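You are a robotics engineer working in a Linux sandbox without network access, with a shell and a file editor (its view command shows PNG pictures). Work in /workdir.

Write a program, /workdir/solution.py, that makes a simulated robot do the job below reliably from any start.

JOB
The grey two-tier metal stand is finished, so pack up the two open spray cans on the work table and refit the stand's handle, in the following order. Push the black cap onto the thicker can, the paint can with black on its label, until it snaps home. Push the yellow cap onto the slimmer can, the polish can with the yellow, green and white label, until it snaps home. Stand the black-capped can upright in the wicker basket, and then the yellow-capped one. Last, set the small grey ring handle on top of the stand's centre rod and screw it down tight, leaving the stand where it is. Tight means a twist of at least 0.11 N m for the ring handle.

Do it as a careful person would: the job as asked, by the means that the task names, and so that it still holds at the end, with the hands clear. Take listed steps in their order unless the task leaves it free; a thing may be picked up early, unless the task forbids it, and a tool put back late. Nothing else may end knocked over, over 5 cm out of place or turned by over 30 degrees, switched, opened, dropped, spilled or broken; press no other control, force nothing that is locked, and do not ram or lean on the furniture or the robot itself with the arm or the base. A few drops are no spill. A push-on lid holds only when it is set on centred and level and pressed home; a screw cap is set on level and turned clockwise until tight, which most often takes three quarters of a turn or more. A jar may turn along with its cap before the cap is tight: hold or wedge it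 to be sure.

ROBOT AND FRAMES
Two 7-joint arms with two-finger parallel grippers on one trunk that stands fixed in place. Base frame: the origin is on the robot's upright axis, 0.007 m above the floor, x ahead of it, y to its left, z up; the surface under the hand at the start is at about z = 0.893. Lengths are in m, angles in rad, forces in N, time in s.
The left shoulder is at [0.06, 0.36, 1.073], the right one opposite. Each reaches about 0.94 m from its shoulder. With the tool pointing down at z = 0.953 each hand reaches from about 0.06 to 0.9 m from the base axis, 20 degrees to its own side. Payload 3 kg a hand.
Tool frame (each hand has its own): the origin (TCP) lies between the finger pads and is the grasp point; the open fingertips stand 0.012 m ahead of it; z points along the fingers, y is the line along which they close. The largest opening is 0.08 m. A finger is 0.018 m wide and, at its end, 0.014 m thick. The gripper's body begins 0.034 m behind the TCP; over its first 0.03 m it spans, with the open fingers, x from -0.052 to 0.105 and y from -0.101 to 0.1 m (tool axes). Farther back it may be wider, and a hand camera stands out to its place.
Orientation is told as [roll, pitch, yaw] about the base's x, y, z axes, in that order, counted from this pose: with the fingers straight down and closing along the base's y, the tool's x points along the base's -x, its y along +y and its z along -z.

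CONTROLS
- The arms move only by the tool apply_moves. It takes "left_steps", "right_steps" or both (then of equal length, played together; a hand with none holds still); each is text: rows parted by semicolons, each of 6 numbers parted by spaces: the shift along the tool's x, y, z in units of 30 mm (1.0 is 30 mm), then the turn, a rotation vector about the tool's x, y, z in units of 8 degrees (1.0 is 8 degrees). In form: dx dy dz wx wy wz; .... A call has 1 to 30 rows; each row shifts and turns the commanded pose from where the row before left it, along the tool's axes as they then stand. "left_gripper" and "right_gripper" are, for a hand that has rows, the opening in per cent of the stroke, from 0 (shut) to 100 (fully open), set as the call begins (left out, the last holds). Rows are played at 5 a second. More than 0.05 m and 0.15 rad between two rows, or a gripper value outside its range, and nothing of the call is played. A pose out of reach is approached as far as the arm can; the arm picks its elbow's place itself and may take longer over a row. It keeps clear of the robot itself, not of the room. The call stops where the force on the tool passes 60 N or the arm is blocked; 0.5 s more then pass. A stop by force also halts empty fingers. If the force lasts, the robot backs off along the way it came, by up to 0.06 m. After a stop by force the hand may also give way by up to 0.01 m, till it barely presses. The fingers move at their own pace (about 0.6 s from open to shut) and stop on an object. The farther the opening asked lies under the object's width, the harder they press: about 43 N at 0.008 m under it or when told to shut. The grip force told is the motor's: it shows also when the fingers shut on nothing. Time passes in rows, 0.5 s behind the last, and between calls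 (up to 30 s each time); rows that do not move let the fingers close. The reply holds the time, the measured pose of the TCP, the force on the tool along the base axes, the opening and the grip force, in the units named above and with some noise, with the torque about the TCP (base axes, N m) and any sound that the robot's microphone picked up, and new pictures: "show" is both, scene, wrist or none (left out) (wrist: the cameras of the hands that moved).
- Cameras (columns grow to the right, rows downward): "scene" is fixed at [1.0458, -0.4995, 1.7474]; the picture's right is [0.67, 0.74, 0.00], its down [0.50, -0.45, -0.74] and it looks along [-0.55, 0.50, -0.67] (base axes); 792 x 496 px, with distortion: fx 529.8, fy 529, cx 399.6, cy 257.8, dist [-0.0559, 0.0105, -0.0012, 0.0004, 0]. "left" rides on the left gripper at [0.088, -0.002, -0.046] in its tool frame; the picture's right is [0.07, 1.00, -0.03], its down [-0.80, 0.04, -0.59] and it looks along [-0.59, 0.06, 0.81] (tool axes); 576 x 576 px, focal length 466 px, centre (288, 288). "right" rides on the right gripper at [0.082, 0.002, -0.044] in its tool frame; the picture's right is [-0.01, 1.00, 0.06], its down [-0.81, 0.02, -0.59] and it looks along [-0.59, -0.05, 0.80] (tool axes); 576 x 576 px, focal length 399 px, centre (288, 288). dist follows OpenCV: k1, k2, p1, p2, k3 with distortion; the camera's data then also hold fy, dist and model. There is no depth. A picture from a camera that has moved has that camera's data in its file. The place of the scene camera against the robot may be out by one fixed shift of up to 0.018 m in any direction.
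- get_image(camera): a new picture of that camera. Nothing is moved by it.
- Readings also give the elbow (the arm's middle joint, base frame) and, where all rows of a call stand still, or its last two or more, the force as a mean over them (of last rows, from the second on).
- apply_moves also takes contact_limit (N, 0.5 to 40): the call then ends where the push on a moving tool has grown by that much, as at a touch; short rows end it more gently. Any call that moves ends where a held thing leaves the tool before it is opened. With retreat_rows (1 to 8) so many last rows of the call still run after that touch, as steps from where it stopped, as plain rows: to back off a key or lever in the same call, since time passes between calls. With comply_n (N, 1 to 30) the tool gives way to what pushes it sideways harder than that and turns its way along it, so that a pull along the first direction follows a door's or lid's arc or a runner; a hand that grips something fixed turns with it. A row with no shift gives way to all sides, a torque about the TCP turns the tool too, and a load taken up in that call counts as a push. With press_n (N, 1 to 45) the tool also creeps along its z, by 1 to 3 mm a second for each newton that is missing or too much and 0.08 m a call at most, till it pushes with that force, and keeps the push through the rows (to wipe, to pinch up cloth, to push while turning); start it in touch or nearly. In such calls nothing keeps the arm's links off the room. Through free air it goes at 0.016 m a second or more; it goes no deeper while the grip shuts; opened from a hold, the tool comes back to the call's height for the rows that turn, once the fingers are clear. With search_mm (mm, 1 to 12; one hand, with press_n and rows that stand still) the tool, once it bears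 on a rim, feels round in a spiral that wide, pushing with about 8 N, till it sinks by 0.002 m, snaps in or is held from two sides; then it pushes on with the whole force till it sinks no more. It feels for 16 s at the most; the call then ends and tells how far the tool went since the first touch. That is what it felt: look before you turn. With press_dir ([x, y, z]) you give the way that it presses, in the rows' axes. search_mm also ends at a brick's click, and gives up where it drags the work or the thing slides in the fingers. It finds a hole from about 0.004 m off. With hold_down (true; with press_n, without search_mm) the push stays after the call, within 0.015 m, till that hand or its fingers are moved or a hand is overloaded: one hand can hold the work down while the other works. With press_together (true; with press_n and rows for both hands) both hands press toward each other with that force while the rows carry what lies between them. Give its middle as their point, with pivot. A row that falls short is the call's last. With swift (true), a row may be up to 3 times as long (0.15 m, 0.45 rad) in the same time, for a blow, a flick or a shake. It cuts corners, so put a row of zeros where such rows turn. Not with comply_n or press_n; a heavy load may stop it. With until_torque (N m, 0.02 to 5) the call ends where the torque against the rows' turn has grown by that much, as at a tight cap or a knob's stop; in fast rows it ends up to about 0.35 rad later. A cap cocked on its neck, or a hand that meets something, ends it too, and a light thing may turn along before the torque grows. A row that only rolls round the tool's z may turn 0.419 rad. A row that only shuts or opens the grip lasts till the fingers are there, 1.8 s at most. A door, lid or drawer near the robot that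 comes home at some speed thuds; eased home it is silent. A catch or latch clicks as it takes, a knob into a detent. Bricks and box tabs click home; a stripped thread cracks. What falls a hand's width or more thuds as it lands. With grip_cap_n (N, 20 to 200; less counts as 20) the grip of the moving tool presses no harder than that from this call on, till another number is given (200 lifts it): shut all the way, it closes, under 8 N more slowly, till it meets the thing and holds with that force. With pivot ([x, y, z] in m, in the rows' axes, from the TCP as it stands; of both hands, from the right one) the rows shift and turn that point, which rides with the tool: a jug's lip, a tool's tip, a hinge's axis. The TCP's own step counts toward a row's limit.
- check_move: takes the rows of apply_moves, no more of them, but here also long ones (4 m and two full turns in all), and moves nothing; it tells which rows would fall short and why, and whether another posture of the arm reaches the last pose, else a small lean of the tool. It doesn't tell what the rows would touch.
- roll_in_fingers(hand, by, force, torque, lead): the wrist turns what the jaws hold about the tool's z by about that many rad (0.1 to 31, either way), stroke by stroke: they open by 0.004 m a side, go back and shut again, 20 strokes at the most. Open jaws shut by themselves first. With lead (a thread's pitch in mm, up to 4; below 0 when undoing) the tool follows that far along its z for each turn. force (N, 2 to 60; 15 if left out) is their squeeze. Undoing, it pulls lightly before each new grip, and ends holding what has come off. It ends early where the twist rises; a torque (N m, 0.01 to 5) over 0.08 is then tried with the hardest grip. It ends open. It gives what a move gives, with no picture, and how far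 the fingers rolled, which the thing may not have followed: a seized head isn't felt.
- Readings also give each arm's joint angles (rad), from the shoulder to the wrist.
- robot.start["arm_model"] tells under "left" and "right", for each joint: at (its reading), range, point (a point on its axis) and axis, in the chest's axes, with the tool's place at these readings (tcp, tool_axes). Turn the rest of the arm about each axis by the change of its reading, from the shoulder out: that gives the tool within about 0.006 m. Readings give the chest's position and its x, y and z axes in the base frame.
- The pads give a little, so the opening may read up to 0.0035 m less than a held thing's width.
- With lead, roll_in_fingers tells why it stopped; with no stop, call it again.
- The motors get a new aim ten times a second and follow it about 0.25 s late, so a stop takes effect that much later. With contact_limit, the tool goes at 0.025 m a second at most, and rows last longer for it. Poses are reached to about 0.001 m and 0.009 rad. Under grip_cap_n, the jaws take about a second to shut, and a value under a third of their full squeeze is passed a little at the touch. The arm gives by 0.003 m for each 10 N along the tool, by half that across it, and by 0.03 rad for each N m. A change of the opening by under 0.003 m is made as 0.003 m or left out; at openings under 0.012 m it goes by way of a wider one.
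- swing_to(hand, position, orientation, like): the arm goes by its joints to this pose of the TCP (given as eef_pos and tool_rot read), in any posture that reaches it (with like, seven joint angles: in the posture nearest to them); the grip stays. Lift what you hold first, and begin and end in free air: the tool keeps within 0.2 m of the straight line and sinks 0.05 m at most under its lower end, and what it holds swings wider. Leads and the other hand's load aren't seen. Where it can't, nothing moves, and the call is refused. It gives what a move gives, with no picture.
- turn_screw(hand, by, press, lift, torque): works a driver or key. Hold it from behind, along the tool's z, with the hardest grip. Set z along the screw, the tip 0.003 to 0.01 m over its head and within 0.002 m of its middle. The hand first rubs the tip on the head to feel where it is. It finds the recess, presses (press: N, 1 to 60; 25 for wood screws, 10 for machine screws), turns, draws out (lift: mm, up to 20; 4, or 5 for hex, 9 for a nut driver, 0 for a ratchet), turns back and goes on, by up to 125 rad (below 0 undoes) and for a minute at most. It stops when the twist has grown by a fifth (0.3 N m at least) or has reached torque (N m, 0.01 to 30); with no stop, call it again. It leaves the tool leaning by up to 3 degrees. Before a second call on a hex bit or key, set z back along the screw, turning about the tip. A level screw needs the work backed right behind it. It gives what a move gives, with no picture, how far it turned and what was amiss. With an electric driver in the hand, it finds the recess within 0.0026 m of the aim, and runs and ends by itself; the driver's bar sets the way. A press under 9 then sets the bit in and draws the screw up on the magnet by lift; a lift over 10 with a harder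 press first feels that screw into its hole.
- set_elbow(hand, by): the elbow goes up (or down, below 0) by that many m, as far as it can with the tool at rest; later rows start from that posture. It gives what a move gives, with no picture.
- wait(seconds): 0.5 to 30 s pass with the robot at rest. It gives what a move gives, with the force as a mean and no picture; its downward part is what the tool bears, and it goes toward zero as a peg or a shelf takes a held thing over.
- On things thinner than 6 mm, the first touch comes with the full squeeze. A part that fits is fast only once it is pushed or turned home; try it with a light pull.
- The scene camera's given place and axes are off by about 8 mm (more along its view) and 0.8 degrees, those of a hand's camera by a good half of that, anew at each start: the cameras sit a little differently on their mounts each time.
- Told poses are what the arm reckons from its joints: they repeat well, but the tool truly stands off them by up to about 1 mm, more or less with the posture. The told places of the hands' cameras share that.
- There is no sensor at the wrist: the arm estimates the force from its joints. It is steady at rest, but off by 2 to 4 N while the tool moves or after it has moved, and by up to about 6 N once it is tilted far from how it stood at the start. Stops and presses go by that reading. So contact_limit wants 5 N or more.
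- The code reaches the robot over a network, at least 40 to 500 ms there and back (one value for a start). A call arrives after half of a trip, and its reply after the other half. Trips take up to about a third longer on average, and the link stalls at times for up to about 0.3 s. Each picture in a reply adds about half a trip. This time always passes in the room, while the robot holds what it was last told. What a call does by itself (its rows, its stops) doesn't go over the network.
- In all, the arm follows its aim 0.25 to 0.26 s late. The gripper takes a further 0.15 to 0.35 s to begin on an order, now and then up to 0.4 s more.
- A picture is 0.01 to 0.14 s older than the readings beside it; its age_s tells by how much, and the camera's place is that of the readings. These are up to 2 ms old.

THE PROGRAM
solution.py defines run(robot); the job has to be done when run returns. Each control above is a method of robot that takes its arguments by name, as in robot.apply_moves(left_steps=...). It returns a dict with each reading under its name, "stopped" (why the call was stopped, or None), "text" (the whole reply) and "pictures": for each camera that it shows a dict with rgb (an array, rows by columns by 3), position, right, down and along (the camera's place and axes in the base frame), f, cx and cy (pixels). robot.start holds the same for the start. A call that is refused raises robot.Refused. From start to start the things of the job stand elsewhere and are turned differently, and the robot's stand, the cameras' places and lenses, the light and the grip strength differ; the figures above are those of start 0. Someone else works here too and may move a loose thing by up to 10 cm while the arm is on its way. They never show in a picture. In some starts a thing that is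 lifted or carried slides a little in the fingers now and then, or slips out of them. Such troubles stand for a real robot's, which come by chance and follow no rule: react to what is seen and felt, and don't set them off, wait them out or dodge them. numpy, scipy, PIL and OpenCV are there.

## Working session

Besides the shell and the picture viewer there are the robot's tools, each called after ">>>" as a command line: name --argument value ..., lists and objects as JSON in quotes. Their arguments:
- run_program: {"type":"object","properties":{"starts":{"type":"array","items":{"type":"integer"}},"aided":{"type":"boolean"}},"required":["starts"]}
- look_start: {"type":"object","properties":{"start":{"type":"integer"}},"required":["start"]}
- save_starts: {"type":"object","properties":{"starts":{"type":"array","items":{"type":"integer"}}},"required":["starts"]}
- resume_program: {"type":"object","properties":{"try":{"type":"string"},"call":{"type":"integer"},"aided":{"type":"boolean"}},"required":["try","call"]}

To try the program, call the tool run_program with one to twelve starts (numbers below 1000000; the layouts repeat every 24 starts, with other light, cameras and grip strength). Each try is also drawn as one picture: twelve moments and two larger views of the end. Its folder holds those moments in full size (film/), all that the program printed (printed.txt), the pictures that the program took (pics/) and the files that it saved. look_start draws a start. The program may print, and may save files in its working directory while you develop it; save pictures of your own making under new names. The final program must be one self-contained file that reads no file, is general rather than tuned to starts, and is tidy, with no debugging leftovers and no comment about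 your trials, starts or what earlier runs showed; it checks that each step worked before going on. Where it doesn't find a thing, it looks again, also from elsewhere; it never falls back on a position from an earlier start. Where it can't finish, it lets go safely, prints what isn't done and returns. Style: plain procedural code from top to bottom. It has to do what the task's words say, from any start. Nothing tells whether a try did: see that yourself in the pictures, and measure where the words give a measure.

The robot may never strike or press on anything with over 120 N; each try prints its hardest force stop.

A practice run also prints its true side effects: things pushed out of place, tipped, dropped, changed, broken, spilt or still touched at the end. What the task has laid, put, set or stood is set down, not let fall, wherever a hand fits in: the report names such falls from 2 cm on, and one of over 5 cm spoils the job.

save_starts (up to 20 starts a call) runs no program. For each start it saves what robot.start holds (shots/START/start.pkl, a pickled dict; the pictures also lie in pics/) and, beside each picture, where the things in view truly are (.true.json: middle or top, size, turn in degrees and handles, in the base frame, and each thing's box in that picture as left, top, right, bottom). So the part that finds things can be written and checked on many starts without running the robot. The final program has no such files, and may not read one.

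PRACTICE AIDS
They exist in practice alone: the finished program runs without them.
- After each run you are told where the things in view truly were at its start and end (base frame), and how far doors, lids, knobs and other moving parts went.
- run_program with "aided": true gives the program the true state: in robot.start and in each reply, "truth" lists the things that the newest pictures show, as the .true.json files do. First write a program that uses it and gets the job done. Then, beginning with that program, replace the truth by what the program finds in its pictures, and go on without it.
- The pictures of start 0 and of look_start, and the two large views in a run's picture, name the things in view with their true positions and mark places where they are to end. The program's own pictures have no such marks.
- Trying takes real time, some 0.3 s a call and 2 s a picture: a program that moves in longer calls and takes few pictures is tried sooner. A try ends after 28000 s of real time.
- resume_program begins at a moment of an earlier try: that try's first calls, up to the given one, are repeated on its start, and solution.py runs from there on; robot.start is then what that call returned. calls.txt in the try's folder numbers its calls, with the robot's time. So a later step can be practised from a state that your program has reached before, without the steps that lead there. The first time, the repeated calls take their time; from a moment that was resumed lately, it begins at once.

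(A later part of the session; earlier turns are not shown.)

```bash
cd /workdir && cat parts/80_ring.py parts/20_shapes.py
```

```text
# ---------------------------------------------------------------- the ring handle

HUB_OPENING, WIRE_OPENING, PINCH_OPENING = 0.036, 0.024, 0.04
SCREW_PUSH, TIGHT = 42, 0.25
# How the ring lies in the hand that pinches the top of its loop, with the hub pointing along the fingers.
PINCHED = {"position": UP * (RING_RADIUS - 0.004), "axes": frame([0, 1, 0], UP), "opening": PINCH_OPENING}


def flat_grip(spot, direction, opening, width, tilt=0.0):
    """How the ring lies in a hand that took it from above at this spot, with the fingertips just off the table."""
    ring = flat_ring((0, 0), 0.0)
    height = WORLD["table"] + 0.0015 + 0.012 * np.cos(tilt) + 0.008 * abs(np.sin(tilt))
    axes = frame(-UP, heading(direction)) @ turn([0, tilt, 0])
    position = np.append(to_base(ring, spot)[:2] - 0.009 * axes[:2, 2], height)
    return dict(in_frame(ring, (position, axes)), opening=opening, width=width)


def hub_grip():
    return flat_grip(np.array([0.038, 0, 0]), 0.0, HUB_OPENING, 0.016)


def hub_plans(ring):
    return grip_plans([hub_grip()], [ring], [ring], ("right",))


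def lay_ring_ready():
    """Take the ring by its wire and lay it where the right hand has room to take its hub."""
    ring = known("ring")
    places = [flat_ring(spot, angle) for spot in free_spots(ring, 0.68, 2) for angle in np.arange(0, 6.2, np.pi / 8)]
    places = [dict(place, cost=plan["cost"]) for place in places for plan in hub_plans(place)]
    for tilts, skews in (([0], [0]), ([-0.2, 0.2], [0]), ([-0.35, 0.45], [0]), ([-0.35, -0.2, 0.45], [-0.5, 0.5])):
        grips = [flat_grip((RING_RADIUS - 0.004 * abs(skew)) * heading(angle), angle + side * np.pi / 2 + skew,
                           WIRE_OPENING, 0.007, tilt)
                 for angle, side, tilt, skew in itertools.product(np.radians(range(60, 301, 15)), (-1, 1), tilts, skews)]
        plans = grip_plans(grips, [ring], places)
        if plans:
            break
    set_down(take("ring", plans), places)


def measure_ring(hand, views):
    """See how the ring lies between the pads."""
    ring, _ = fit_load(hand, views, (0.004, 0.003, 0.003, 0.002, 0.002), 0.6)
    if backing(ring, 1) > 0.4 and abs(ring["position"][1]) < 0.006:
        STATE["held"][hand] = dict(ring, position=ring["position"] * [1, 0, 1])
    return held_thing(hand)


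def pinch_approach(at):
    """Where the left hand looks at the ring from aside, waits, and pinches it, with the right hand at this pose."""
    pinch = tool_for(PINCHED, from_frame(STATE["held"]["right"], at))
    return [shifted(backed(pinch, 0.09), 0.06 * at[1][:, 2]), backed(pinch, 0.09), pinch]


def meeting_places():
    """Poses of the right hand, low and well over the table first, at which both hands have room for the ring."""
    spots = sorted(itertools.product((0.6, 0.55, 0.5, 0.45), (0.0, -0.05, -0.1, -0.15), (0.2, 0.24, 0.28, 0.34)),
                   key=lambda spot: abs(spot[0] - 0.57) + 0.2 * abs(spot[1] + 0.05) + spot[2])
    places = [(spot + UP * WORLD["table"], frame([0, 1, -1], [0, -1, -1])) for spot in spots]
    rooms = [np.hstack([margins(hand, poses, hand_balls(PINCH_OPENING), all_but(), False) for hand, poses in
                        (("right", [at, backed(at, 0.1)]), ("left", pinch_approach(at)))]) for at in places]
    return [at for at, (gaps, spares) in zip(places, rooms) if gaps.min() > 0.03 and spares.min() > 0]


def hand_over():
    """The right hand shows the ring by its hub, and the left pinches the top of its loop."""
    travel("right", [[at] for at in meeting_places()])
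    set_fingers("left", PINCH_OPENING)
    aside, ready, _ = pinch_approach(pose("right"))
    travel("left", [[aside, ready]])
    views = look("left")
    go("left", ready)
    at = tool_for(PINCHED, measure_ring("right", views + look("left")))
    go("left", backed(at, 0.04), step=0.015)
    go("left", at, step=0.01, contact_limit=10)
    width = set_fingers("left", 0.0)
    if not 0.003 < width < 0.01:
        let_go("left", PINCH_OPENING)
        raise RuntimeError("the left hand missed the ring")
    STATE["held"]["left"] = dict(STATE["held"].pop("right"), width=width, **PINCHED)
    let_go("right", HUB_OPENING, 0.1)
    measure_ring("left", look(*HANDS))


def rod_top():
    return to_base(known("stand"), UP * SHAPES["stand"]["height"])


def seated_ring(facing):
    """The ring with its hub on the stand's rod and its loop facing this way."""
    return make_thing("ring", rod_top() + UP * HUB_END, frame(heading(facing), -UP))


def look_at_rod():
    """Both hands' views, from just over the stand's rod and from beside it; the stand is measured in them."""
    top = rod_top()
    towards, above = bearing(shoulder("right") - top), top + UP * (HUB_END + RING_RADIUS + 0.025)
    travel("left", [[(above, oriented([0, 0, 0], towards + np.pi / 2 + spin))] for spin in (0.0, 0.3, -0.3)])
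    point_camera("right", top + UP * 0.03, [top + heading(towards + angle) * away + UP * height
                                            for angle in (-0.2, 0, 0.2) for away in (0.24, 0.3, 0.38)
                                            for height in (0.08, 0.14)])
    views = look(*HANDS)
    confirm("stand", views)
    return views


def turning_rows(stand, angle, sweep):
    """Rows that turn the tool clockwise about the rod of the stand, which is given in the tool's frame."""
    count = int(angle / sweep) + 1
    step = -stand["axes"][:, 2] * angle / count
    return [row_between((np.zeros(3), np.eye(3)), (stand["position"] - turn(step) @ stand["position"], turn(step)))] * count


def thread_holds():
    """Pull lightly on the ring, and see whether the stand follows."""
    start, heights = pose("left"), []
    for lift in (0.0, 0.006, 0.012):
        move("left", shifted(start, UP * lift), step=0.002)
        guesses = [changed(known("stand"), np.eye(9)[2] * up) for up in np.arange(0, lift + 0.001, 0.002)]
        heights.append(fit_best(guesses, look("right"), RISE, (0.003, 0.002, 0.002))["position"][2])
        if lift and heights[-1] - heights[0] > 0.4 * lift:
            move("left", start, step=0.002)
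            return True
    return False


def start_thread():
    """Lower the ring onto the rod and give it its first part of a turn; let go of it once it holds."""
    ring = measure_ring("left", look_at_rod())
    at = tool_for(STATE["held"]["left"], seated_ring(bearing(ring["axes"][:, 2])))
    go("left", shifted(at, UP * 0.012), step=0.005, sweep=0.05)
    if not touch_down("left", at, 0.006):
        rise("left", 0.04)
        raise RuntimeError("the ring missed the rod")
    rows = turning_rows(in_frame(known("stand"), pose("left")), 1.3, 0.1)
    press("left", 12, still(4))
    press("left", 12, rows)
    press("left", 1, still(6))
    if not thread_holds():
        rise("left", 0.03)
        raise RuntimeError("the ring's thread did not take")
    remember(held_thing("left"))
    del STATE["held"]["left"]
    set_fingers("left", WIDE_OPEN)


def set_ring_on():
    if not holder("ring"):
        if not any(plan["cost"] < 2.0 for plan in hub_plans(known("ring"))):
            lay_ring_ready()
        take("ring", hub_plans(known("ring")))
    if holder("ring") == "right":
        hand_over()
    start_thread()
    STATE["done"].add("ring")


def find_ring_on_rod():
    views = [unhidden(view, seated_ring(0.0)) for view in look_at_rod()]
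    ring = fit_best([seated_ring(facing) for facing in np.arange(0, np.pi, 0.1)], views, RISE + SLIDE, (0.002, 0.0015))
    if backing(ring, 1) < 0.3:
        STATE["done"].discard("ring")
        raise RuntimeError("the ring is not on the rod")
    return ring


def screw_by(angle, sweep):
    """Turn the ring on by this angle; tells whether it came tight before that.

    The push keeps the light stand from turning along. One rise of the twist may be noise; five in a row are not.
    """
    stand, rises = in_frame(known("stand"), pose("left")), 0
    end = lean_and_spin("left", *pose("left"))[1] - angle
    for _ in range(20):
        remaining = lean_and_spin("left", *pose("left"))[1] - end
        if rises == 5 or (remaining < 0.05 and not rises):
            break
        press("left", SCREW_PUSH, still(5))
        rows = turning_rows(stand, 0.14, 0.02) if rises else turning_rows(stand, remaining, sweep)[:30]
        stopped = press("left", SCREW_PUSH, rows, until_torque=TIGHT if rises else 0.8 * TIGHT)["stopped"]
        rises = rises + 1 if "torque" in (stopped or "") else 0
        if not rises:
            press("left", 1, still(8))
    return rises == 5


def screw_ring():
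    """Screw the ring down in half turns, with the fingers across its loop and the palm on top of it.

    The last ones are slow, since the stand turns along for as long as the hand takes to stop.
    """
    ring = WORLD["things"].pop("ring", None) or find_ring_on_rod()
    middle = rod_top() + UP * (HUB_END + RING_RADIUS + WIRE_RADIUS + PALM[0, 2])
    end = bearing(shoulder("right") - middle) + 0.27
    for stroke, angle in enumerate([(bearing(ring["axes"][:, 2]) - end) % np.pi] + [np.pi] * 8):
        at = (middle, oriented([0, 0, 0], end + angle))
        move("left", shifted(pose("left"), UP * 0.004), shifted(at, UP * 0.008), sweep=0.14)
        touched = touch_down("left", at, 0.012)
        if not touched or abs(set_fingers("left", 0.0) - 2 * (RING_RADIUS + WIRE_RADIUS)) > 0.008:
            let_go("left", distance=0.06)
            raise RuntimeError("the fingers did not close across the ring's loop")
        middle = np.append(middle[:2], pose("left")[0][2])
        if screw_by(angle, 0.112 if stroke < 4 else 0.03):
            STATE["done"].add("tight")
            break
        set_fingers("left", WIDE_OPEN)
    let_go("left", distance=0.09)
    if "tight" not in STATE["done"]:
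        raise LookupError("the ring did not come tight")
# ---------------------------------------------------------------- shapes and their outlines

def lathe(profile, axes=None, core=(0, 0)):
    """A turned part, or with core one that runs round a rectangle of these half sides (mm).

    Profile rows run upward on the outside: radius and height in mm, then 1 for a visible crease.
    """
    profile = np.array(profile, float)
    radius, height = profile[:, 0] / 1000, profile[:, 1] / 1000
    return {"radius": radius, "height": height, "crease": profile[:, 2] > 0, "core": np.array(core) / 1000,
            "normal": unit(np.column_stack([np.diff(height), -np.diff(radius)])),
            "axes": np.eye(3) if axes is None else axes}


def arc(radius, height, bend, first, last):
    """Profile rows along a bend round the given middle; angles in degrees, with 0 pointing outward."""
    angles = np.radians(np.arange(first, last + 1, 22.5))
    return [(radius + bend * np.cos(angle), height + bend * np.sin(angle), 0) for angle in angles]


def can_shape(colour, radius, top):
    body = [(0, 0, 0), (radius - 1, 0, 0), (radius, 3, 0), (radius, top - 34.6, 1)]
    dome = [(radius - 1.5, top - 32, 0), (0.77 * radius, top - 21, 0), (16.5, top - 15, 0)]
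    valve = [(16, top - 12, 1), (7.8, top - 12, 0), (7.8, top - 2, 0), (7, top - 1, 0), (0, top - 1, 0)]
    return {"parts": [lathe(body + dome + valve)], "radius": radius / 1000 + 0.001, "height": top / 1000,
            "solid": [(radius + 1, 0, top - 32), (0.8 * radius, 0, top - 21), (17, 0, top - 12), (8, 0, top)],
            "colour": (colour, 0.008, 0.014), "grip": (top - 38) / 1000}


def cap_shape(colour, radius, top, foot=0):
    profile = [(0, 0, 0), (radius + 0.7, 0, 0)] + [(radius + 0.7, foot, 1)] * (foot > 0)
    return {"parts": [lathe(profile + arc(radius - 6, top - 6, 6, 0, 90) + [(0, top, 0)])],
            "radius": radius / 1000 + 0.001, "height": top / 1000, "solid": [(radius + 1, 0, top)],
            "colour": (colour, top / 1000 - 0.04, top / 1000), "grip": ((foot or top) - 12) / 1000}


def drum(radius, bottom, top):
    return lathe([(0, bottom, 0), (radius, bottom, 0), (radius, top, 1), (0, top, 0)])


RING_RADIUS, WIRE_RADIUS, HUB_END = 0.0245, 0.003, 0.0415
HUB = lathe([(0, 29, 0), (7.2, 29, 0), (8.2, 32, 0), (7.2, 41.3, 0), (0, 41.3, 0)], frame([1, 0, 0], UP))
BASKET_CORE = np.array([0.14, 0.0825])
TRAY_FLOOR = 0.206

# Each thing at scale 1: the parts that give its outline, its radius and height, the cylinders that it fills
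# (radius, bottom and top in mm), a band of its telling colour, the height up to which it is best held, and the weights
# of the tones that its edges show in. A thing's position is the middle of its foot and its z runs along its
# axis; the ring's position is the middle of its loop and its x points to its hub.
SHAPES = {
    "black can": can_shape("black", 31.8, 179),
    "yellow can": can_shape("yellow", 27.8, 198),
    "black cap": cap_shape("black", 31.6, 52),
    "yellow cap": cap_shape("yellow", 27.7, 53),
    "black capped can": cap_shape("black", 31.6, 201, foot=149),
    "yellow capped can": cap_shape("yellow", 27.7, 220, foot=167),
    "tin": {"parts": [drum(43, 0, 95)], "radius": 0.0435, "height": 0.098, "solid": [(44, 0, 98)]},
    "stand": {"parts": [drum(94.8, 203, 240), drum(4.5, 208, 300)], "radius": 0.121, "height": 0.3,
              "solid": [(76, 0, 62), (121, 58, 105), (96, 198, 200), (6, 0, 300)], "walls": [(92, 200, 243)]},
    "hub": {"parts": [HUB]},
    "ring": {"parts": [lathe(arc(24.5, 0, 2.9, -90, 292.5)), HUB],
             "radius": HUB_END, "height": 0.012, "solid": [(40, -4, 7)], "tones": (0.5, 4, 2, 0)},
    "basket": {"parts": [lathe([(42, 0, 0)] + arc(33, 123, 7, 0, 90) + [(0, 130, 0)],
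                               core=1000 * BASKET_CORE)], "radius": 0.2, "height": 0.13, "tones": (0, 0, 0, 1)},
}
# Bands of colour that tell a capped can's head from its foot.
HEAD_BANDS = {"black capped can": ("yellow", 0.131, 0.142), "yellow capped can": ("yellow", 0.175, 0.218)}


def make_thing(name, position, axes=None, scale=1.0):
    return {"name": name, "position": np.array(position, float), "scale": scale * np.ones(3),
            "axes": np.eye(3) if axes is None else axes}


def size_of(thing, measure):
    return SHAPES[thing["name"]][measure] * thing["scale"][2]


def tone_weights(thing):
    return np.array({**SHAPES[thing["name"]], **thing}.get("tones", (1.7, 1.2, 1.2, 0)), np.float32)


def to_base(thing, points):
    return thing["position"] + (points * thing["scale"]) @ thing["axes"].T


def middle_of(thing):
    return to_base(thing, UP * SHAPES[thing["name"]]["height"] / 2)


def part_outline(part, eye):
    """Points and tangents of a part's silhouette and creases as seen from eye, in the part's axes."""
    radius, height, normal, core = part["radius"], part["height"], part["normal"], part["core"]
    offset = normal[:, 1] * (eye[2] - height[:-1]) - normal[:, 0] * radius[:-1]
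    points, tangents = [], []
    for k in range(1, len(radius) - 1):
        extent = radius[k] + np.hypot(*core)
        angle = np.linspace(-np.pi, np.pi, int(np.clip(extent * 1600, 14, 80)), endpoint=False)
        around = extent * np.column_stack([np.cos(angle), np.sin(angle), 0 * angle])
        inner = np.clip(around, np.append(-core, 0), np.append(core, 0))
        outward = unit(around - inner)
        before, after = (normal[j, 0] * np.sum(outward * (eye - inner), axis=1) + offset[j] > 0 for j in (k - 1, k))
        shown = (before != after) | (part["crease"][k] & before)
        points.append((inner + radius[k] * outward + height[k] * UP)[shown])
        tangents.append(outward[shown][:, [1, 0, 2]] * [-1, 1, 0])
    away = np.hypot(*eye[:2]) * (not core.any())
    for k in np.flatnonzero(np.abs(offset) < np.abs(normal[:, 0]) * away):
        for side in (-1, 1):
            outward = heading(bearing(eye) + side * np.arccos(-offset[k] / (normal[k, 0] * away)))
            start, end = (outward * radius[j] + UP * height[j] for j in (k, k + 1))
            count = int(np.linalg.norm(end - start) / np.clip(radius[k] / 5, 0.002, 0.004))
            points.append(start + np.outer((np.arange(count) + 0.5) / max(count, 1), end - start))
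            tangents.append(np.tile(unit(end - start), (count, 1)))
    return np.vstack(points), np.vstack(tangents)


def whole_outline(thing, view):
    """The outline's points in the thing's axes, their pixels, and their normals in the picture."""
    eye = (view["position"] - thing["position"]) @ thing["axes"] / thing["scale"]
    pieces = [[half @ part["axes"].T for half in part_outline(part, eye @ part["axes"])]
              for part in SHAPES[thing["name"]]["parts"]]
    points, tangents = (np.vstack(half) for half in zip(*pieces))
    pixels = project(view, to_base(thing, points))
    along = unit(project(view, to_base(thing, points + 0.001 * tangents)) - pixels)
    return points, pixels, along[:, ::-1] * [1, -1]


def outline(thing, view):
    """The part of the outline that lies in the picture, and its share of the whole."""
    points, pixels, normals = whole_outline(thing, view)
    seen = sample(view["open"], pixels) > 0.99
    return points[seen], pixels[seen], normals[seen], seen.mean()


def edge_strength(edge):
    return np.clip(edge / 0.04 - 0.4, 0, 1)


def nearest_edges(view, weights, pixels, normals, reach):
    """For each outline point, how many pixels off along its normal the best edge lies, and its strength."""
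    steps = np.arange(-np.ceil(reach) - 2, np.ceil(reach) + 2.1, 0.5)
    line = pixels[:, None] + steps[:, None] * normals[:, None]
    sideways = 1.5 * normals[:, None, ::-1] * [1, -1]
    one, middle, other = (sample(view["tones"], line + k * sideways) * weights for k in (-1, 0, 1))
    across = np.linalg.norm(np.gradient((one + middle + other) / 3, 0.5, axis=1), axis=2)
    inside = sum(sample(view["open"], line + k * sideways) for k in (-1, 1)) > 1.99
    edge = (across - np.linalg.norm(one - other, axis=2) / 3) * ndimage.minimum_filter1d(inside, 7, axis=1)
    edge = ndimage.gaussian_filter1d(edge, 1.0, axis=1)
    peaks = (edge >= np.roll(edge, 1, axis=1)) & (edge >= np.roll(edge, -1, axis=1)) & (np.abs(steps) <= reach)
    worth = peaks * np.clip(edge, 0, 0.15) * np.exp(-(steps / reach) ** 2)
    rows, best = np.arange(len(pixels)), np.clip(worth.argmax(axis=1), 1, len(steps) - 2)
    low, top, high = (edge[rows, best + k] for k in (-1, 0, 1))
    fine = np.clip(0.25 * (high - low) / np.maximum(2 * top - low - high, 1e-6), -0.25, 0.25)
    return steps[best] + fine, edge_strength(top * peaks[rows, best])


# The entries of a change (see changed) that a fit may vary.
SLIDE, RISE, TILT, SWING, SPIN, SIZE, SIDES = (0, 1), (2,), (3, 4), (4,), (5,), (6,), (7, 8)


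def changed(thing, change):
    """The thing shifted (0-2), turned about the base's axes (3-5), scaled (6) and stretched sideways (7, 8)."""
    return dict(thing, position=thing["position"] + change[:3], axes=turn(change[3:6]) @ thing["axes"],
                scale=thing["scale"] * (1 + change[6]) * (1 + np.append(change[7:], 0)))


def fit_outline(thing, views, free, reaches=(0.008, 0.006, 0.004, 0.003, 0.002)):
    """Move a thing till its outline lies on the pictures' edges, looking for them within each reach in turn.

    The result's "support" holds, for each view that shows it, the share of its outline that found an edge.
    """
    nudges = np.eye(9)[list(free)] * [1, 1, 1, 20, 20, 20, 10, 10, 10] * 0.001
    for reach in reaches:
        slopes, gaps, weights, support = [], [], [], []
        for view in views:
            points, pixels, normals, share = outline(thing, view)
            if share < 0.25:
                continue
            fineness = view["f"] / max(np.linalg.norm(to_base(thing, points.mean(axis=0)) - view["position"]), 0.05)
            gap, strength = nearest_edges(view, tone_weights(thing), pixels, normals, max(2.0, reach * fineness))
            close = max(0.9, 0.4 * reaches[-1] * fineness)
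            support.append(np.mean(strength * (np.abs(gap) < 1.3 * close)))
            slopes.append(np.column_stack([np.sum((project(view, to_base(changed(thing, nudge), points)) - pixels)
                                                  * normals, axis=1) for nudge in nudges]) / close)
            gaps.append(gap / close)
            weights.append(strength)
        if not support:
            return dict(thing, support=np.zeros(0))
        slope, gap, weight = np.vstack(slopes), np.concatenate(gaps), np.concatenate(weights)
        step = np.zeros(len(nudges))
        for width in (8.0, 4.0, 2.0, 1.0, 0.7, 0.7):
            trust = slope.T * weight / (1 + ((gap - slope @ step) / width) ** 2)
            step = np.linalg.solve(trust @ slope + 0.2 * np.eye(len(step)), trust @ gap)
        thing = dict(changed(thing, step @ nudges), support=np.array(support))
    return thing


def backing(thing, count=3):
    """Mean support in the best few views; a missing view counts as none."""
    return np.sort(thing["support"])[::-1][:count].sum() / count


def fit_best(guesses, views, free, reaches):
    """The best fit from among the few guesses that lie nearest to edges as they are."""
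    rated = [fit_outline(guess, views, free[:1], reaches[:1])["support"].sum() for guess in guesses]
    fits = [fit_outline(guesses[k], views, free, reaches) for k in sorted({0, *np.argsort(rated)[-4:]})]
    return max(fits, key=lambda thing: thing["support"].sum() + 0.03 * (thing is fits[0]))
```

```bash
cd /workdir && cat parts/25_room.py parts/60_handle.py; cat dev/t_rs.py
```

```text
# ---------------------------------------------------------------- room and reach

LEVEL_TURN = 1.8


def other_hand(hand):
    return HANDS[hand == "left"]


def all_but(*names):
    return [thing for name, thing in WORLD["things"].items() if name not in names]


def near_edge():
    """The x from which on the table is surely there."""
    return np.percentile(WORLD["bare"][:, 0], 3)


def outside(one, other):
    """Distance to a box, from how far a point lies beyond two of its sides; below zero inside it."""
    return np.hypot(np.maximum(one, 0), np.maximum(other, 0)) + np.minimum(np.maximum(one, other), 0)


def distance_to(thing, points):
    """How far points lie outside a thing; below zero inside it."""
    x, y, z = np.moveaxis((points - thing["position"]) @ thing["axes"] / thing["scale"], -1, 0)
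    if thing["name"] == "basket":
        out, level = outside(np.abs(x) - BASKET_CORE[0], np.abs(y) - BASKET_CORE[1]), np.clip(z, 0.0, 0.123)
        return np.minimum(np.hypot(out - 0.013 - 0.16 * level, z - level) - 0.008, outside(out - 0.015, z - 0.008))
    out = np.hypot(x, y)
    return np.min([outside(out - radius if kind == "solid" else abs(out - radius) - 0.004, np.maximum(low - z, z - high))
                   for kind in ("solid", "walls")
                   for radius, low, high in np.array(SHAPES[thing["name"]].get(kind, [])) / 1000], axis=0)


def block(low, high, counts, radius=0.0):
    """Balls (x, y, z, radius) on a lattice from one corner to the other."""
    steps = [np.linspace(a, b, count) for a, b, count in zip(low, high, counts)]
    return np.stack(np.meshgrid(*steps, [radius]), axis=-1).reshape(-1, 4)


PALM = block((-0.021, -0.05, -0.034), (0.021, 0.05, -0.034), (7, 15, 1))
HAND_BODY = np.vstack([block((-0.016, -0.093, -0.085), (0.016, 0.093, -0.043), (3, 13, 3), 0.009),
                       [(-0.04, 0, -0.055, 0.02), (0.05, 0, -0.07, 0.018), (0.09, 0, -0.055, 0.023)],
                       block((0, -0.068, -0.12), (0, 0.068, -0.12), (1, 2, 1), 0.027),
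                       block((0, 0, -0.245), (0, 0, -0.12), (1, 1, 6), 0.047)])


def hand_balls(opening):
    """The hand and wrist as balls in the tool's frame."""
    inner = opening / 2
    finger = np.vstack([block((-0.009, inner, 0.0), (0.009, inner + 0.014, 0.012), (2, 2, 2)),
                        block((-0.01, inner, -0.03), (0.01, inner + 0.026, -0.015), (2, 3, 2))])
    return np.vstack([finger, finger * [1, -1, 1, 1], HAND_BODY])


def thing_balls(thing):
    """Points on a thing's outside, as balls without size."""
    rings = [heading(angle) * radius + UP * height
             for radius, bottom, top in np.array(SHAPES[thing["name"]]["solid"][:1]) / 1000
             for height in np.linspace(bottom, top, 2 + int((top - bottom) / 0.025))
             for angle in np.arange(0, 6.2, np.pi / 6)]
    return np.column_stack([to_base(thing, np.array(rings)), np.zeros(len(rings))])


def shoulder(hand):
    reading = STATE["reading"]
    return np.array(reading["chest position"]) + STATE["model"][hand]["point"][0] @ np.array(reading["chest axes"])


def lean_and_spin(hand, position, axes):
    """An orientation as a lean away from straight down and a spin about the upright that the wrist can take."""
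    lean = unit(np.cross(-UP, axes[:, 2])) * np.arccos(np.clip(-axes[2, 2], -1, 1))
    middle = bearing(position - 0.2 * axes[:, 2] - shoulder(hand)) + wrist_middle(hand)
    return lean, middle + wrap(bearing(-turn(-lean) @ axes[:, 0]) - middle)


def wrist_middle(hand):
    model = STATE["model"][hand]
    return np.sign(model["axis"][6, 2]) * model["range"][6].mean()


def oriented(lean, spin):
    return turn(lean) @ turn(UP * spin) @ DOWNWARD


def dot(a, b):
    return np.sum(a * b, axis=-1, keepdims=True)


def angle_about(axis, start, end):
    return np.arctan2(dot(np.cross(start, end), axis), dot(start, end))[..., 0]


def arm_shape(hand, poses, elbow_way=UP):
    """The arm with its elbow pointing this way, for each pose of the tool.

    Gives its links as balls, the twist, bend and spin of its wrist, and how far (m) it stays within its reach.
    The balls are larger where the wrist is nearly straight, since its place is less sure there.
    """
    upper, lower, start = 0.3266, 0.3928, shoulder(hand)
    positions, axes = map(np.array, zip(*poses))
    along = axes[..., 2]
    back = positions - 0.207 * along
    outward = unit((back - start) * [1, 1, 0])
    crank = usual = outward - (along - UP) * dot(outward, along) / (1.000001 - along[:, 2:])
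    for _ in range(3):
        wrist = back - 0.088 * crank
        span, line = np.linalg.norm(wrist - start, axis=1, keepdims=True), unit(wrist - start)
        over = unit(elbow_way - line * dot(line, elbow_way))
        dip = np.arccos(np.clip((span ** 2 + lower ** 2 - upper ** 2) / (2 * span * lower), -1, 1))
        forearm = line * np.cos(dip + 0.212) - over * np.sin(dip + 0.212)
        across = forearm - dot(forearm, along) * along
        crank = unit(across + usual * np.maximum(0.7 - np.sqrt(dot(across, across)), 0))
    elbow = wrist - lower * (line * np.cos(dip) - over * np.sin(dip))
    sideways, hinge = np.cross(over, line), np.cross(crank, along)
    twist, bend = angle_about(forearm, sideways, hinge), angle_about(hinge, forearm, along)
    spin = wrap(angle_about(-along, crank, -axes[..., 0]) - wrist_middle(hand))
    spare = np.min([0.718 - span[:, 0], span[:, 0] - 0.26, dot(wrist - start, outward)[:, 0] - 0.12,
                    (2.4 - abs(twist)) / 10, (1.6 - abs(bend - 1.3)) / 10, (2.7 - abs(spin)) / 10], axis=0)
    middles = [elbow - 0.05 * sideways, elbow + 0.05 * sideways, wrist + 0.04 * crank]
    middles += [wrist - np.sign(start[1]) * inward * hinge - behind * forearm for inward, behind in
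                ((0, 0), (0.045, 0), (0.088, 0), (0.078, 0.07), (0.058, 0.14), (0.01, 0.2), (0, 0.26), (0, 0.32))]
    radii = np.outer(0.058 + 0.12 * np.maximum(0.75 - bend, 0), np.ones(len(middles)))
    return np.dstack([np.stack(middles, axis=1), radii]), (twist, bend, spin), spare


def effort(hand, poses):
    """How awkward each pose is for the arm, how far the hand has to spin for it, and how like a missed one it is."""
    _, (twist, bend, spin), spare = arm_shape(hand, [*poses, pose(hand)])
    lean = np.arccos(np.clip([-axes[2, 2] for _, axes in poses], -1, 1))
    strain = 0.25 * abs(twist) + np.maximum(abs(bend - 1.6) - 0.7, 0) + 0.03 * spin ** 2
    missed = [sum(side == hand and np.linalg.norm(at[0] - position) < 0.1 and np.sum(at[1] * axes) > 2.75
                  for side, at in STATE["missed"]) for position, axes in poses]
    return 0.25 * lean + missed + (strain + 0.05 * abs(spin - spin[-1]) + 15 * np.maximum(0.035 - spare, 0))[:-1]


def placed(balls, poses):
    """Balls in the tool's frame as they lie in the base frame, for each pose of the tool."""
    positions, axes = map(np.array, zip(*poses))
    return np.dstack([positions[:, None] + balls[:, :3] @ axes.transpose(0, 2, 1),
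                      np.tile(balls[:, 3], (len(poses), 1))])


def wrist_place(hand):
    return arm_chain(hand, read(hand, "joint angles"))[0][5]


def arm_as_it_is(hand, poses):
    """The arm's balls for each pose of the tool, if the elbow goes on pointing as it does now."""
    return arm_shape(hand, poses, read(hand, "elbow") - 0.55 * shoulder(hand) - 0.45 * wrist_place(hand))[0]


def arm_balls(hand):
    """A hand and its arm as they stand, as balls in the base frame."""
    at = [pose(hand)]
    upper = np.vstack([np.linspace(shoulder(hand), end, 6) for end in (read(hand, "elbow"), shoulder(hand) - UP * 0.25)])
    return np.vstack([np.insert(upper, 3, 0.075, axis=1), placed(hand_balls(read(hand, "width")), at)[0],
                      arm_as_it_is(hand, at)[0]])


def ball_gaps(balls):
    """How far each ball in the base frame is from the things and the table."""
    gaps = [distance_to(thing, balls[..., :3]) for thing in all_but()] + [balls[..., 2] - WORLD["table"]]
    return np.min(gaps, axis=0) - balls[..., 3]


def margins(hand, poses, balls, things, other_arm=True):
    """For each pose of a hand, the gap between it and all around it, and its spare reach.

    balls are the hand and its load in the tool's frame. Fingertips and loads may come down to the table.
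    The table beyond the stand is taken to be full of tall things.
    """
    arms, _, spare = arm_shape(hand, poses)
    both = np.hstack([placed(balls, poses), arms])
    points, radii = both[..., :3], both[..., 3]
    above = points[..., 2] - WORLD["table"]
    gaps = [np.where(radii > 0, above, 0.03 + 8 * above)] + [distance_to(thing, points) for thing in things]
    if "stand" in WORLD["things"]:
        beyond = max(0.6, WORLD["things"]["stand"]["position"][1] + 0.16)
        gaps.append(np.maximum(np.maximum(beyond - points[..., 1], 0.3 - points[..., 0]), above - 0.55))
    gap = (np.min(gaps, axis=0) - radii).min(axis=1)
    if other_arm:
        few, arm = both[:, ::-2], arm_balls(other_hand(hand))[::-2]
        apart = np.linalg.norm(few[:, :, None, :3] - arm[:, :3], axis=-1) - few[:, :, None, 3] - arm[:, 3]
        gap = np.minimum(gap, apart.min(axis=(1, 2)) - 0.02)
    return gap, spare


def between(hand, start, end, step, sweep):
    """Poses on the straight way from start to end, with the end but not the start.

    Where the two differ mainly by a turn about the upright, the tool's lean turns along, so that a load stays level.
    """
    (lean, spin), (end_lean, end_spin) = lean_and_spin(hand, *start), lean_and_spin(hand, *end)
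    along = UP * (end_spin - spin)
    along *= abs(end_spin - spin) < LEVEL_TURN and np.linalg.norm(end_lean - turn(along) @ lean) < 0.25
    change = turn(-along) @ end_lean - lean
    angle = np.linalg.norm(change) + abs(end_spin - spin)
    count = int(np.ceil(max(1.0, np.linalg.norm(end[0] - start[0]) / step, angle / sweep)))
    return [(start[0] + k * (end[0] - start[0]),
             oriented(turn(k * along) @ (lean + k * change), spin + k * (end_spin - spin)))
            for k in np.arange(1, count + 1) / count]


def detours(start, end):
    """Pairs of places by which to go from start to end."""
    top = max(start[2], end[2])
    ways = [(start, end)] + [(start + UP * (level - start[2]), end + UP * (level - end[2]))
                             for level in top + np.arange(0, 0.42, 0.025)]
    chance = np.random.default_rng(0)
    for size in np.linspace(0.03, 0.22, 260):
        first, last = (place + size * (chance.normal(size=3) * [1, 1, 0] + UP * chance.uniform(0, 1.6))
                       for place in (start, end))
        ways.append([(first, last), (first, first), (last, last), (first, end + (first - end) * UP)][len(ways) % 4])
    return ways


def route_cost(hand, places, room, wanted):
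    """Short, low and roomy ways are cheap. For a load it counts more to stay low and well over the table."""
    cost = np.linalg.norm(np.diff(places, axis=0) * [1, 1, 2], axis=1).sum() + 0.6 * (room < 0.02)
    if hand not in STATE["held"]:
        return cost + 30 * (wanted - room)
    overhang = min(places[0][0], places[-1][0], near_edge() + 0.12) - min(place[0] for place in places)
    return cost + 7 * (wanted - room) + 10 * max(overhang, 0)


def route(hand, start, end, balls, wanted):
    """Poses that lead a hand from start to end, if it can be with the room that is wanted; None if there are none."""
    (first_gap, last_gap), spare = margins(hand, [start, end], balls, all_but())
    if last_gap < -0.003:
        return None
    ways = itertools.product(detours(start[0], end[0]), (wanted, 0.027, 0.012))
    for (first, last), room in sorted(ways, key=lambda way: route_cost(hand, [start[0], *way[0], end[0]], way[1], wanted)):
        stops = [start, (first, start[1]), (last, end[1]), end]
        for leg in (1, 0, 2):
            poses = between(hand, stops[leg], stops[leg + 1], 0.025, 0.25)
            gaps, spares = margins(hand, poses, balls, all_but())
            gone, left = (np.array([np.linalg.norm(at[0] - tip[0]) for at in poses]) for tip in (start, end))
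            needed = np.minimum(room, np.minimum(first_gap + 5 * room * gone, last_gap + 5 * room * left) - 0.006)
            needed = np.maximum(needed, min(first_gap, last_gap, 0.006) - 0.001)
            if np.any(gaps < needed) or spares.min() < min(0.0, spare.min()) - 0.002:
                break
        else:
            return stops[1:]
    return None


# ---------------------------------------------------------------- taking and setting down

WIDE_OPEN, BY_THE_CAP = 0.08, 4.0
LOOSE = ("black can", "yellow can", "black capped can", "yellow capped can", "black cap", "yellow cap")


def axis_grips(thing, tilts, share=0.5, beyond=0.0):
    """How a can or cap lies in a hand that leans from its axis by each of these angles (degrees).

    The fingers hold it as near to this share of its height as they can, and this far at most beyond where it is
    best held. Tilts that the palm forbids are left out.
    """
    alone, grips = make_thing(thing["name"], np.zeros(3), scale=thing["scale"]), []
    heights = np.arange(SHAPES[thing["name"]]["grip"] + beyond, 0.0115, -0.002) * thing["scale"][2]
    spots = list(itertools.product(heights, np.arange(0, 0.0065, 0.001)))
    spots.sort(key=lambda spot: abs(spot[0] - share * size_of(thing, "height")) + 4 * spot[1])
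    for tilt in np.radians(tilts):
        axes = oriented([0, -tilt, 0], 0.0)
        poses = [backed((UP * height, axes), back) for height, back in spots]
        clear = distance_to(alone, placed(PALM, poses)[..., :3]).min(axis=1) > 0.002
        if clear.any():
            grips.append(dict(in_frame(alone, poses[clear.argmax()]), opening=WIDE_OPEN,
                              width=2 * size_of(thing, "radius")))
    return grips


def side_grips(can):
    """The grips on a capped can that keep the wrist highest.

    The pads hold the body, since a cap is easily levered off, and if it can be well below the cap's edge.
    """
    shape = SHAPES[can["name"]]
    return [dict(grip, cost=cost) for lower, cost in ((0.014, 0.0), (0.005, 0.5), (0.0, 1.5))
            for grip in axis_grips(can, range(-66, -91, -2), (shape["grip"] - lower) / shape["height"])[:1]]


def spun(thing, count=36):
    """A round thing in the poses that look the same."""
    return [dict(thing, axes=thing["axes"] @ turn(UP * 2 * np.pi * k / count)) for k in range(count)]


def spun_like(thing, other):
    return dict(thing, axes=frame(thing["axes"][:, 2], other["axes"][:, 0]))


def over(at, place):
    """The tool's pose from which a load is lowered to a place."""
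    return shifted(at, UP * place.get("hover", 0.02))


def ways_to_hold(hand, grip, places, things):
    """Costs, poses and places, cheapest first, at which the open hand fits round a thing."""
    poses = [tool_for(grip, place) for place in places]
    reached = [k for k in np.flatnonzero(arm_shape(hand, poses)[2] > 0) if poses[k][1][2, 2] < 0.1] if poses else []
    if not reached:
< truncated lines 304-306 >
...t, backed(at, 0.04), backed(at, 0.08), over(at, place))]
    room = margins(hand, near, hand_balls(grip["opening"]), things, False)
    gaps, spares = np.reshape(room, (2, -1, 4)).min(axis=2)
    costs = effort(hand, poses) + np.interp(gaps, (0.005, 0.014, 0.03), (1.3, 0.4, 0))
    costs += [place.get("cost", 0.0) for place in places]
    return [(costs[k], poses[k], places[k]) for k in np.argsort(costs) if gaps[k] > 0.005 and spares[k] > 0]


def carrying_costs(hand, starts, ways):
    """The cost of each way to hold a load when coming from each start.

    A long turn tips the load of a leaning tool, and the wrist can't twist from far on one side to far on the other.
    """
    both = (starts, [way[1] for way in ways])
    turns = np.abs(np.subtract.outer(*[[lean_and_spin(hand, *at)[1] for at in poses] for poses in both]))
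    twists = np.abs(np.subtract.outer(*[arm_shape(hand, poses)[1][0] for poses in both]))
    lean = np.linalg.norm(lean_and_spin(hand, *starts[0])[0])
    tipped = 2 * lean ** 2 * (turns > LEVEL_TURN - 0.05)
    return [way[0] for way in ways] + 0.1 * turns + tipped + 4 * np.maximum(twists - 2.6, 0)


def grip_plans(grips, starts, goals, hands=HANDS, gone=(), met=()):
    """Ways to take a thing so that it can be brought to one of the goals, cheapest first.

    Things that will be gone by then are in nobody's way, nor are those that the load is to meet at its goal.
    """
    plans = []
    for grip, hand in itertools.product(grips, hands):
        picks = ways_to_hold(hand, grip, starts, all_but(grip["name"], *gone))
        ways = ways_to_hold(hand, grip, goals if picks else [], all_but(grip["name"], *gone, *met))
        if ways:
            later = carrying_costs(hand, [pick[1] for pick in picks], ways).min(axis=1) + grip.get("cost", 0.0)
            some = [{"cost": cost + more, "hand": hand, "grip": grip, "pose": at, "places": goals}
                    for (cost, at, _), more in zip(picks, later)]
            plans += sorted(some, key=lambda plan: plan["cost"])[:3]
    return sorted(plans, key=lambda plan: plan["cost"])


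def free_spots(thing, reach=0.72, count=6):
    """Places on the bare table near a thing and within this reach of the right shoulder, best first.

    They have room round them and, if it can be, lie off the right arm's way to the other cans.
    """
    spots = level_grid((near_edge() + 0.05, -0.4), (0.85, 0.2), 0.02, WORLD["table"]).reshape(-1, 3)
    spots = spots[np.linalg.norm(spots[:, None] - WORLD["bare"], axis=2).min(axis=1) < 0.04]
    room, in_the_way = np.full(len(spots), 0.14), np.zeros(len(spots))
    for other in all_but(thing["name"]):
        for height in (0.0, 0.08, 0.13):
            room = np.minimum(room, distance_to(other, spots + UP * height) + 0.03 * (size_of(other, "height") < 0.07))
        if "can" in other["name"]:
            wrist = other["position"] + 0.2 * heading(bearing(shoulder("right") - other["position"]))
            in_the_way += np.maximum(0.16 - np.linalg.norm(spots - wrist, axis=1), 0)
    stretch = np.maximum(np.linalg.norm((spots - shoulder("right"))[:, :2], axis=1) - reach, 0)
    chosen = []
    for k in np.argsort(2 * stretch + in_the_way + 0.3 * np.linalg.norm(spots - thing["position"], axis=1) - room):
        if room[k] > 0.075 and all(np.linalg.norm(spots[k] - spot) > 0.07 for spot in chosen):
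            chosen.append(spots[k])
    return chosen[:count]


def let_go(hand, opening=WIDE_OPEN, distance=0.08):
    """Open the hand and draw it back; what it held is taken to stay where it is."""
    if hand in STATE["held"]:
        remember(held_thing(hand))
        del STATE["held"][hand]
    set_fingers(hand, opening)
    move(hand, backed(pose(hand), 0.02), step=0.005)
    move(hand, backed(pose(hand), distance - 0.02), step=0.015)


def take(name, plans):
    """Take and lift a thing by the first plan that can be reached, after a last look at it; gives the hand."""
    if not plans:
        raise RuntimeError("no hand can get at the %s" % name)
    hand = plans[0]["hand"]
    plans = [plan for plan in plans if plan["hand"] == hand]
    park(other_hand(hand))
    if read(hand, "width") < WIDE_OPEN - 0.005:
        set_fingers(hand, WIDE_OPEN)
    plan = plans[travel(hand, [[backed(plan["pose"], 0.085), plan["pose"]] for plan in plans])]
    at, grip = tool_for(in_frame(known(name), plan["pose"]), confirm(name, look(hand))), plan["grip"]
    go(hand, backed(at, 0.07), step=0.01, **{hand + "_gripper": 100 * grip["opening"] / WIDE_OPEN})
    stopped, done = move(hand, at, step=0.01, contact_limit=8)["stopped"], set(STATE["done"])
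    width = 0.0 if stopped and np.linalg.norm(pose(hand)[0] - at[0]) > 0.003 else set_fingers(hand, 0.0)
    if not -0.01 < width - grip["width"] < 0.004 or width < 0.003:
        STATE["missed"].append((hand, at))
        let_go(hand, grip["opening"])
        lose(name)
        raise RuntimeError("the fingers did not close on the %s as they should" % name)
    del WORLD["things"][name]
    STATE["held"][hand] = dict(grip, width=width)
    inward = heading(bearing(shoulder(hand) - at[0]))
    go(hand, shifted(at, UP * 0.005), shifted(at, UP * 0.014 + 0.004 * inward), step=0.005)
    if done - STATE["done"]:
        touch_down(hand, at, 0.005)
        STATE["missed"].append((hand, at))
        let_go(hand)
        raise RuntimeError("a cap came loose at the grip on the %s" % name)
    return hand


def fit_load(hand, views, reaches, widest):
    """The load fitted in the tool's frame, and whether it has plainly slid down or swung, by up to an angle."""
    views = [in_frame(unhidden(view, held_thing(hand)), pose(hand)) for view in views]
    held, down = STATE["held"][hand], unit(-UP @ pose(hand)[1] * [1, 0, 1])
    stayed = fit_outline(held, views, SLIDE + RISE, reaches)
    moved = fit_best([from_frame(held, (down * slid, turn([0, swing, 0])))
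                      for slid in np.arange(0, max(slack(hand), 0.01), 0.003)
                      for swing in sorted(np.linspace(-widest, widest, 15), key=abs)],
                     views, SLIDE + RISE + SWING, reaches)
    plain = backing(moved, 1) > 0.45 and moved["support"].sum() > stayed["support"].sum() + 0.15
    return moved if plain else stayed, plain


def measure_load(hand, views):
    """See whether a can or cap has moved in the fingers; its distance from the other hand's camera is not trusted."""
    held, at, view = STATE["held"][hand], pose(hand), next(view for view in views if view["hand"] != hand)
    seen, moved = fit_load(hand, views, (0.007, 0.005, 0.004, 0.004), 0.24 if "can" in held["name"] else 0.1)
    if moved:
        swung = from_frame(held, (np.zeros(3), seen["axes"] @ held["axes"].T))
        down, sight = unit(-UP @ at[1] * [1, 0, 1]), in_frame(view, at)["position"] - middle_of(seen)
        slid = np.linalg.lstsq(np.column_stack([down, sight]), seen["position"] - swung["position"], rcond=None)[0][0]
        STATE["held"][hand] = dict(swung, position=swung["position"] + max(slid, 0) * down)
    return held_thing(hand)


def touch_down(hand, at, leeway):
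    """Lower the hand gently till it meets something; tells whether it did so within leeway of this pose.

    With a load it may also stop higher up, as far as that can have slid down in the fingers.
    """
    for _ in range(3):
        stopped = None
        if pose(hand)[0][2] > at[0][2] + 0.016:
            stopped = move(hand, shifted(at, UP * 0.012), step=0.01, contact_limit=6)["stopped"]
        stopped = stopped or move(hand, shifted(at, -UP * (leeway + 0.005)), step=0.002, contact_limit=6)["stopped"]
        check_load(hand)
        if "blocked" in (stopped or ""):
            STATE["missed"].append((hand, at))
            return False
        if not stopped or pose(hand)[0][2] < at[0][2] + 0.004 or read(hand, "contact_force")[2] > 5:
            break
    return bool(stopped) and -leeway < pose(hand)[0][2] - at[0][2] < max(leeway, 1.1 * slack(hand))


def hover(hand, places, *besides):
    """Carry the load over the handiest of the places; gives the tool's pose for that place."""
    ways = ways_to_hold(hand, STATE["held"][hand], places, all_but(*besides))
    if not ways:
        raise RuntimeError("there is no room for the %s" % STATE["held"][hand]["name"])
    ways = [ways[k] for k in np.argsort(carrying_costs(hand, [pose(hand)], ways)[0])]
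    return ways[travel(hand, [[over(at, place), at] for _, at, place in ways])][1]


def lower_and_let_go(hand):
    """Set the load on whatever is under it; it has to be looked for after that."""
    name, (position, axes) = STATE["held"][hand]["name"], pose(hand)
    move(hand, (np.append(position[:2], WORLD["table"] + 0.012), axes), step=0.005, contact_limit=6)
    let_go(hand)
    lose(name)


def set_down(hand, places):
    """Set the load on the table at one of these places, let go, and see that it stays."""
    name, opening = STATE["held"][hand]["name"], STATE["held"][hand]["opening"]
    at = hover(hand, places)
    goal = from_frame(STATE["held"][hand], at)
    if not touch_down(hand, at, 0.015):
        rise(hand, 0.005)
        lower_and_let_go(hand)
        raise RuntimeError("the %s did not come to rest where it should" % name)
    let_go(hand, opening)
    settled = toppled(goal, middle_of(goal), np.arccos(posture(goal)), bearing(goal["axes"][:, 2]))
    remember(goal if name == "ring" else settled)
    confirm(name, look(hand))


def resting_places(thing, spots, lean, directions=9):
    """Groups of like poses in which a thing rests on one of the spots, on an end or leaning by this angle."""
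    directions, spins = (directions, 2) if np.sin(lean) > 0.1 else (1, 36)
    return [spun(dict(toppled(thing, spot, lean, 2 * np.pi * k / directions), cost=0.3 * rank + 2 * abs(np.sin(2 * lean))),
                 spins) for rank, spot in enumerate(spots) for k in range(directions)]


def upright_places(thing, spots):
    return sum(resting_places(thing, spots, 0.0), [])


def posture(thing):
    """1 for a thing that stands upright, 0 if it lies on its side, -1 if it stands on its head."""
    return round(thing["axes"][2, 2])


def any_grips(thing):
    """Grips by which to move a thing aside. One that has fallen may be held anywhere along it, and trail."""
    if posture(thing) < 1:
        tilts = [side * tilt for side in (-1, 1) for tilt in (45, 60, 120, 135, 150)] + [180]
        grips = axis_grips(thing, tilts, 0.5, 0.05 * ("capped" in thing["name"]))
        shares = (0.12, 0.3, 0.48, 0.68) if "can" in thing["name"] else (0.5,)
        grips += [grip for share in shares for grip in axis_grips(thing, (-90, 90), share)]
        return [dict(grip, cost=20 * np.linalg.norm(middle_of(grip))) for grip in grips]
    tilts = (-90, -82, -75, -68, -60, -45, -30, 0, 30, 45, 60)
    if "capped" in thing["name"]:
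        snapped = thing["name"].replace("capped can", "cap") in STATE["done"]
        by_cap = [dict(grip, cost=BY_THE_CAP) for grip in axis_grips(thing, tilts[4:], 0.88, 0.05) if snapped]
        return side_grips(thing) + by_cap
    return axis_grips(thing, tilts, 0.72 if "can" in thing["name"] else 0.5)


def ways_to_move(name):
    thing = known(name)
    return grip_plans(any_grips(thing), spun(thing), spun(thing))


def cheap(plans, limit):
    return bool(plans) and plans[0]["cost"] < limit


def helpful_move(names, planner, limit=np.inf):
    """Plans to move one of these things to a free spot that leaves the planner a cheap way.

    A can is carried by its cap only if nothing else helps.
    """
    last_resort = []
    for thing in [WORLD["things"][name] for name in names if name in WORLD["things"] and ways_to_move(name)]:
        spots, good = free_spots(thing, count=8 if posture(thing) else 3), []
        for ways in resting_places(thing, spots, np.arccos(posture(thing))):
            remember(ways[0])
            plans = planner() if len(good) < 12 else []
            if cheap(plans, limit):
                good.append([dict(way, cost=way["cost"] + 0.5 * plans[0]["cost"]) for way in ways])
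        remember(thing)
        plans = grip_plans(any_grips(thing), spun(thing), sum(good, []))
        if plans and plans[0]["grip"].get("cost") != BY_THE_CAP:
            return plans
        last_resort = last_resort or plans
    return last_resort


def make_room(planner, name, limit=np.inf):
    """The planner's plans for a step with the named thing; if none is cheap, that or another thing is moved first."""
    neighbours = [other for other in LOOSE if other != name]
    for _ in range(2):
        plans = planner()
        if cheap(plans, limit):
            return plans
        cost = plans[0]["cost"] if plans else np.inf
        moves = helpful_move([name] + neighbours, planner, min(limit, cost - 0.7))
        if not moves and cost - 1.5 > limit:
            moves = helpful_move([name] + neighbours, planner, cost - 1.5)
        if not moves and not ways_to_move(name):
            moves = helpful_move(neighbours, lambda: ways_to_move(name))
        if not moves:
            return plans
        set_down(take(moves[0]["grip"]["name"], moves), moves[0]["places"])
    return planner()


def righting_plans(name):
    """Plans to stand a fallen can up or to tip a cap from its head onto its side."""
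    thing = known(name)
    spots = free_spots(thing, count=3)
    if name.endswith("cap"):
        grips = axis_grips(thing, (-160, -150, 120, 128, 135))
        places = [way for lean in np.radians((90, 100, 110)) for way in sum(resting_places(thing, spots, lean, 18), [])]
    else:
        grips = [dict(grip, cost=5 * abs(share - 0.48)) for share in (0.48, 0.35, 0.68)
                 for grip in axis_grips(thing, (-90, -80, 80, 90), share)]
        places = upright_places(thing, spots)
    return grip_plans(grips, spun(thing), places)


def turn_up(name, wanted=1):
    """Find a can or cap, and turn it up till it has this posture."""
    for _ in range(3):
        if posture(known(name)) >= wanted:
            return
        plans = make_room(lambda: righting_plans(name), name, 4.0)
        set_down(take(name, plans), plans[0]["places"])
    raise RuntimeError("the %s does not stay as it is set down" % name)


from t_pack import *
from pv import restore,rundir
restore(rundir('049_start167'),417); st=known('stand')['position']; rng=np.random.default_rng(0)
def ok(ring,tilts,skews):
    for t in tilts:
      for k in skews:
        G=[flat_grip(RING_RADIUS*heading(a),a+s*np.pi/2+k,WIRE_OPENING,0.007,t) for a in np.radians(np.arange(60,301,15)) for s in (-1,1)]
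        for h in HANDS:
            if ways_to_hold(h,G[0],[from_frame(G[0],tool_for(g,ring)) for g in G],all_but('ring')): return 1
    return 0
for r in (0.13,0.14,0.15,0.16,0.17,0.18,0.2):
    R=[flat_ring(st+r*heading(b),rng.uniform(0,6.28)) for b in np.radians(np.linspace(-150,-40,10))]
    print(r,[sum(ok(x,*a) for x in R) for a in (((0,-.2,.2,-.45,.45),(0,)),((0,-.2,.2,-.3,-.35,.45),(0,)),((0,-.2,.2,-.35,.45),(0,-.5,.5)))],flush=True)
```

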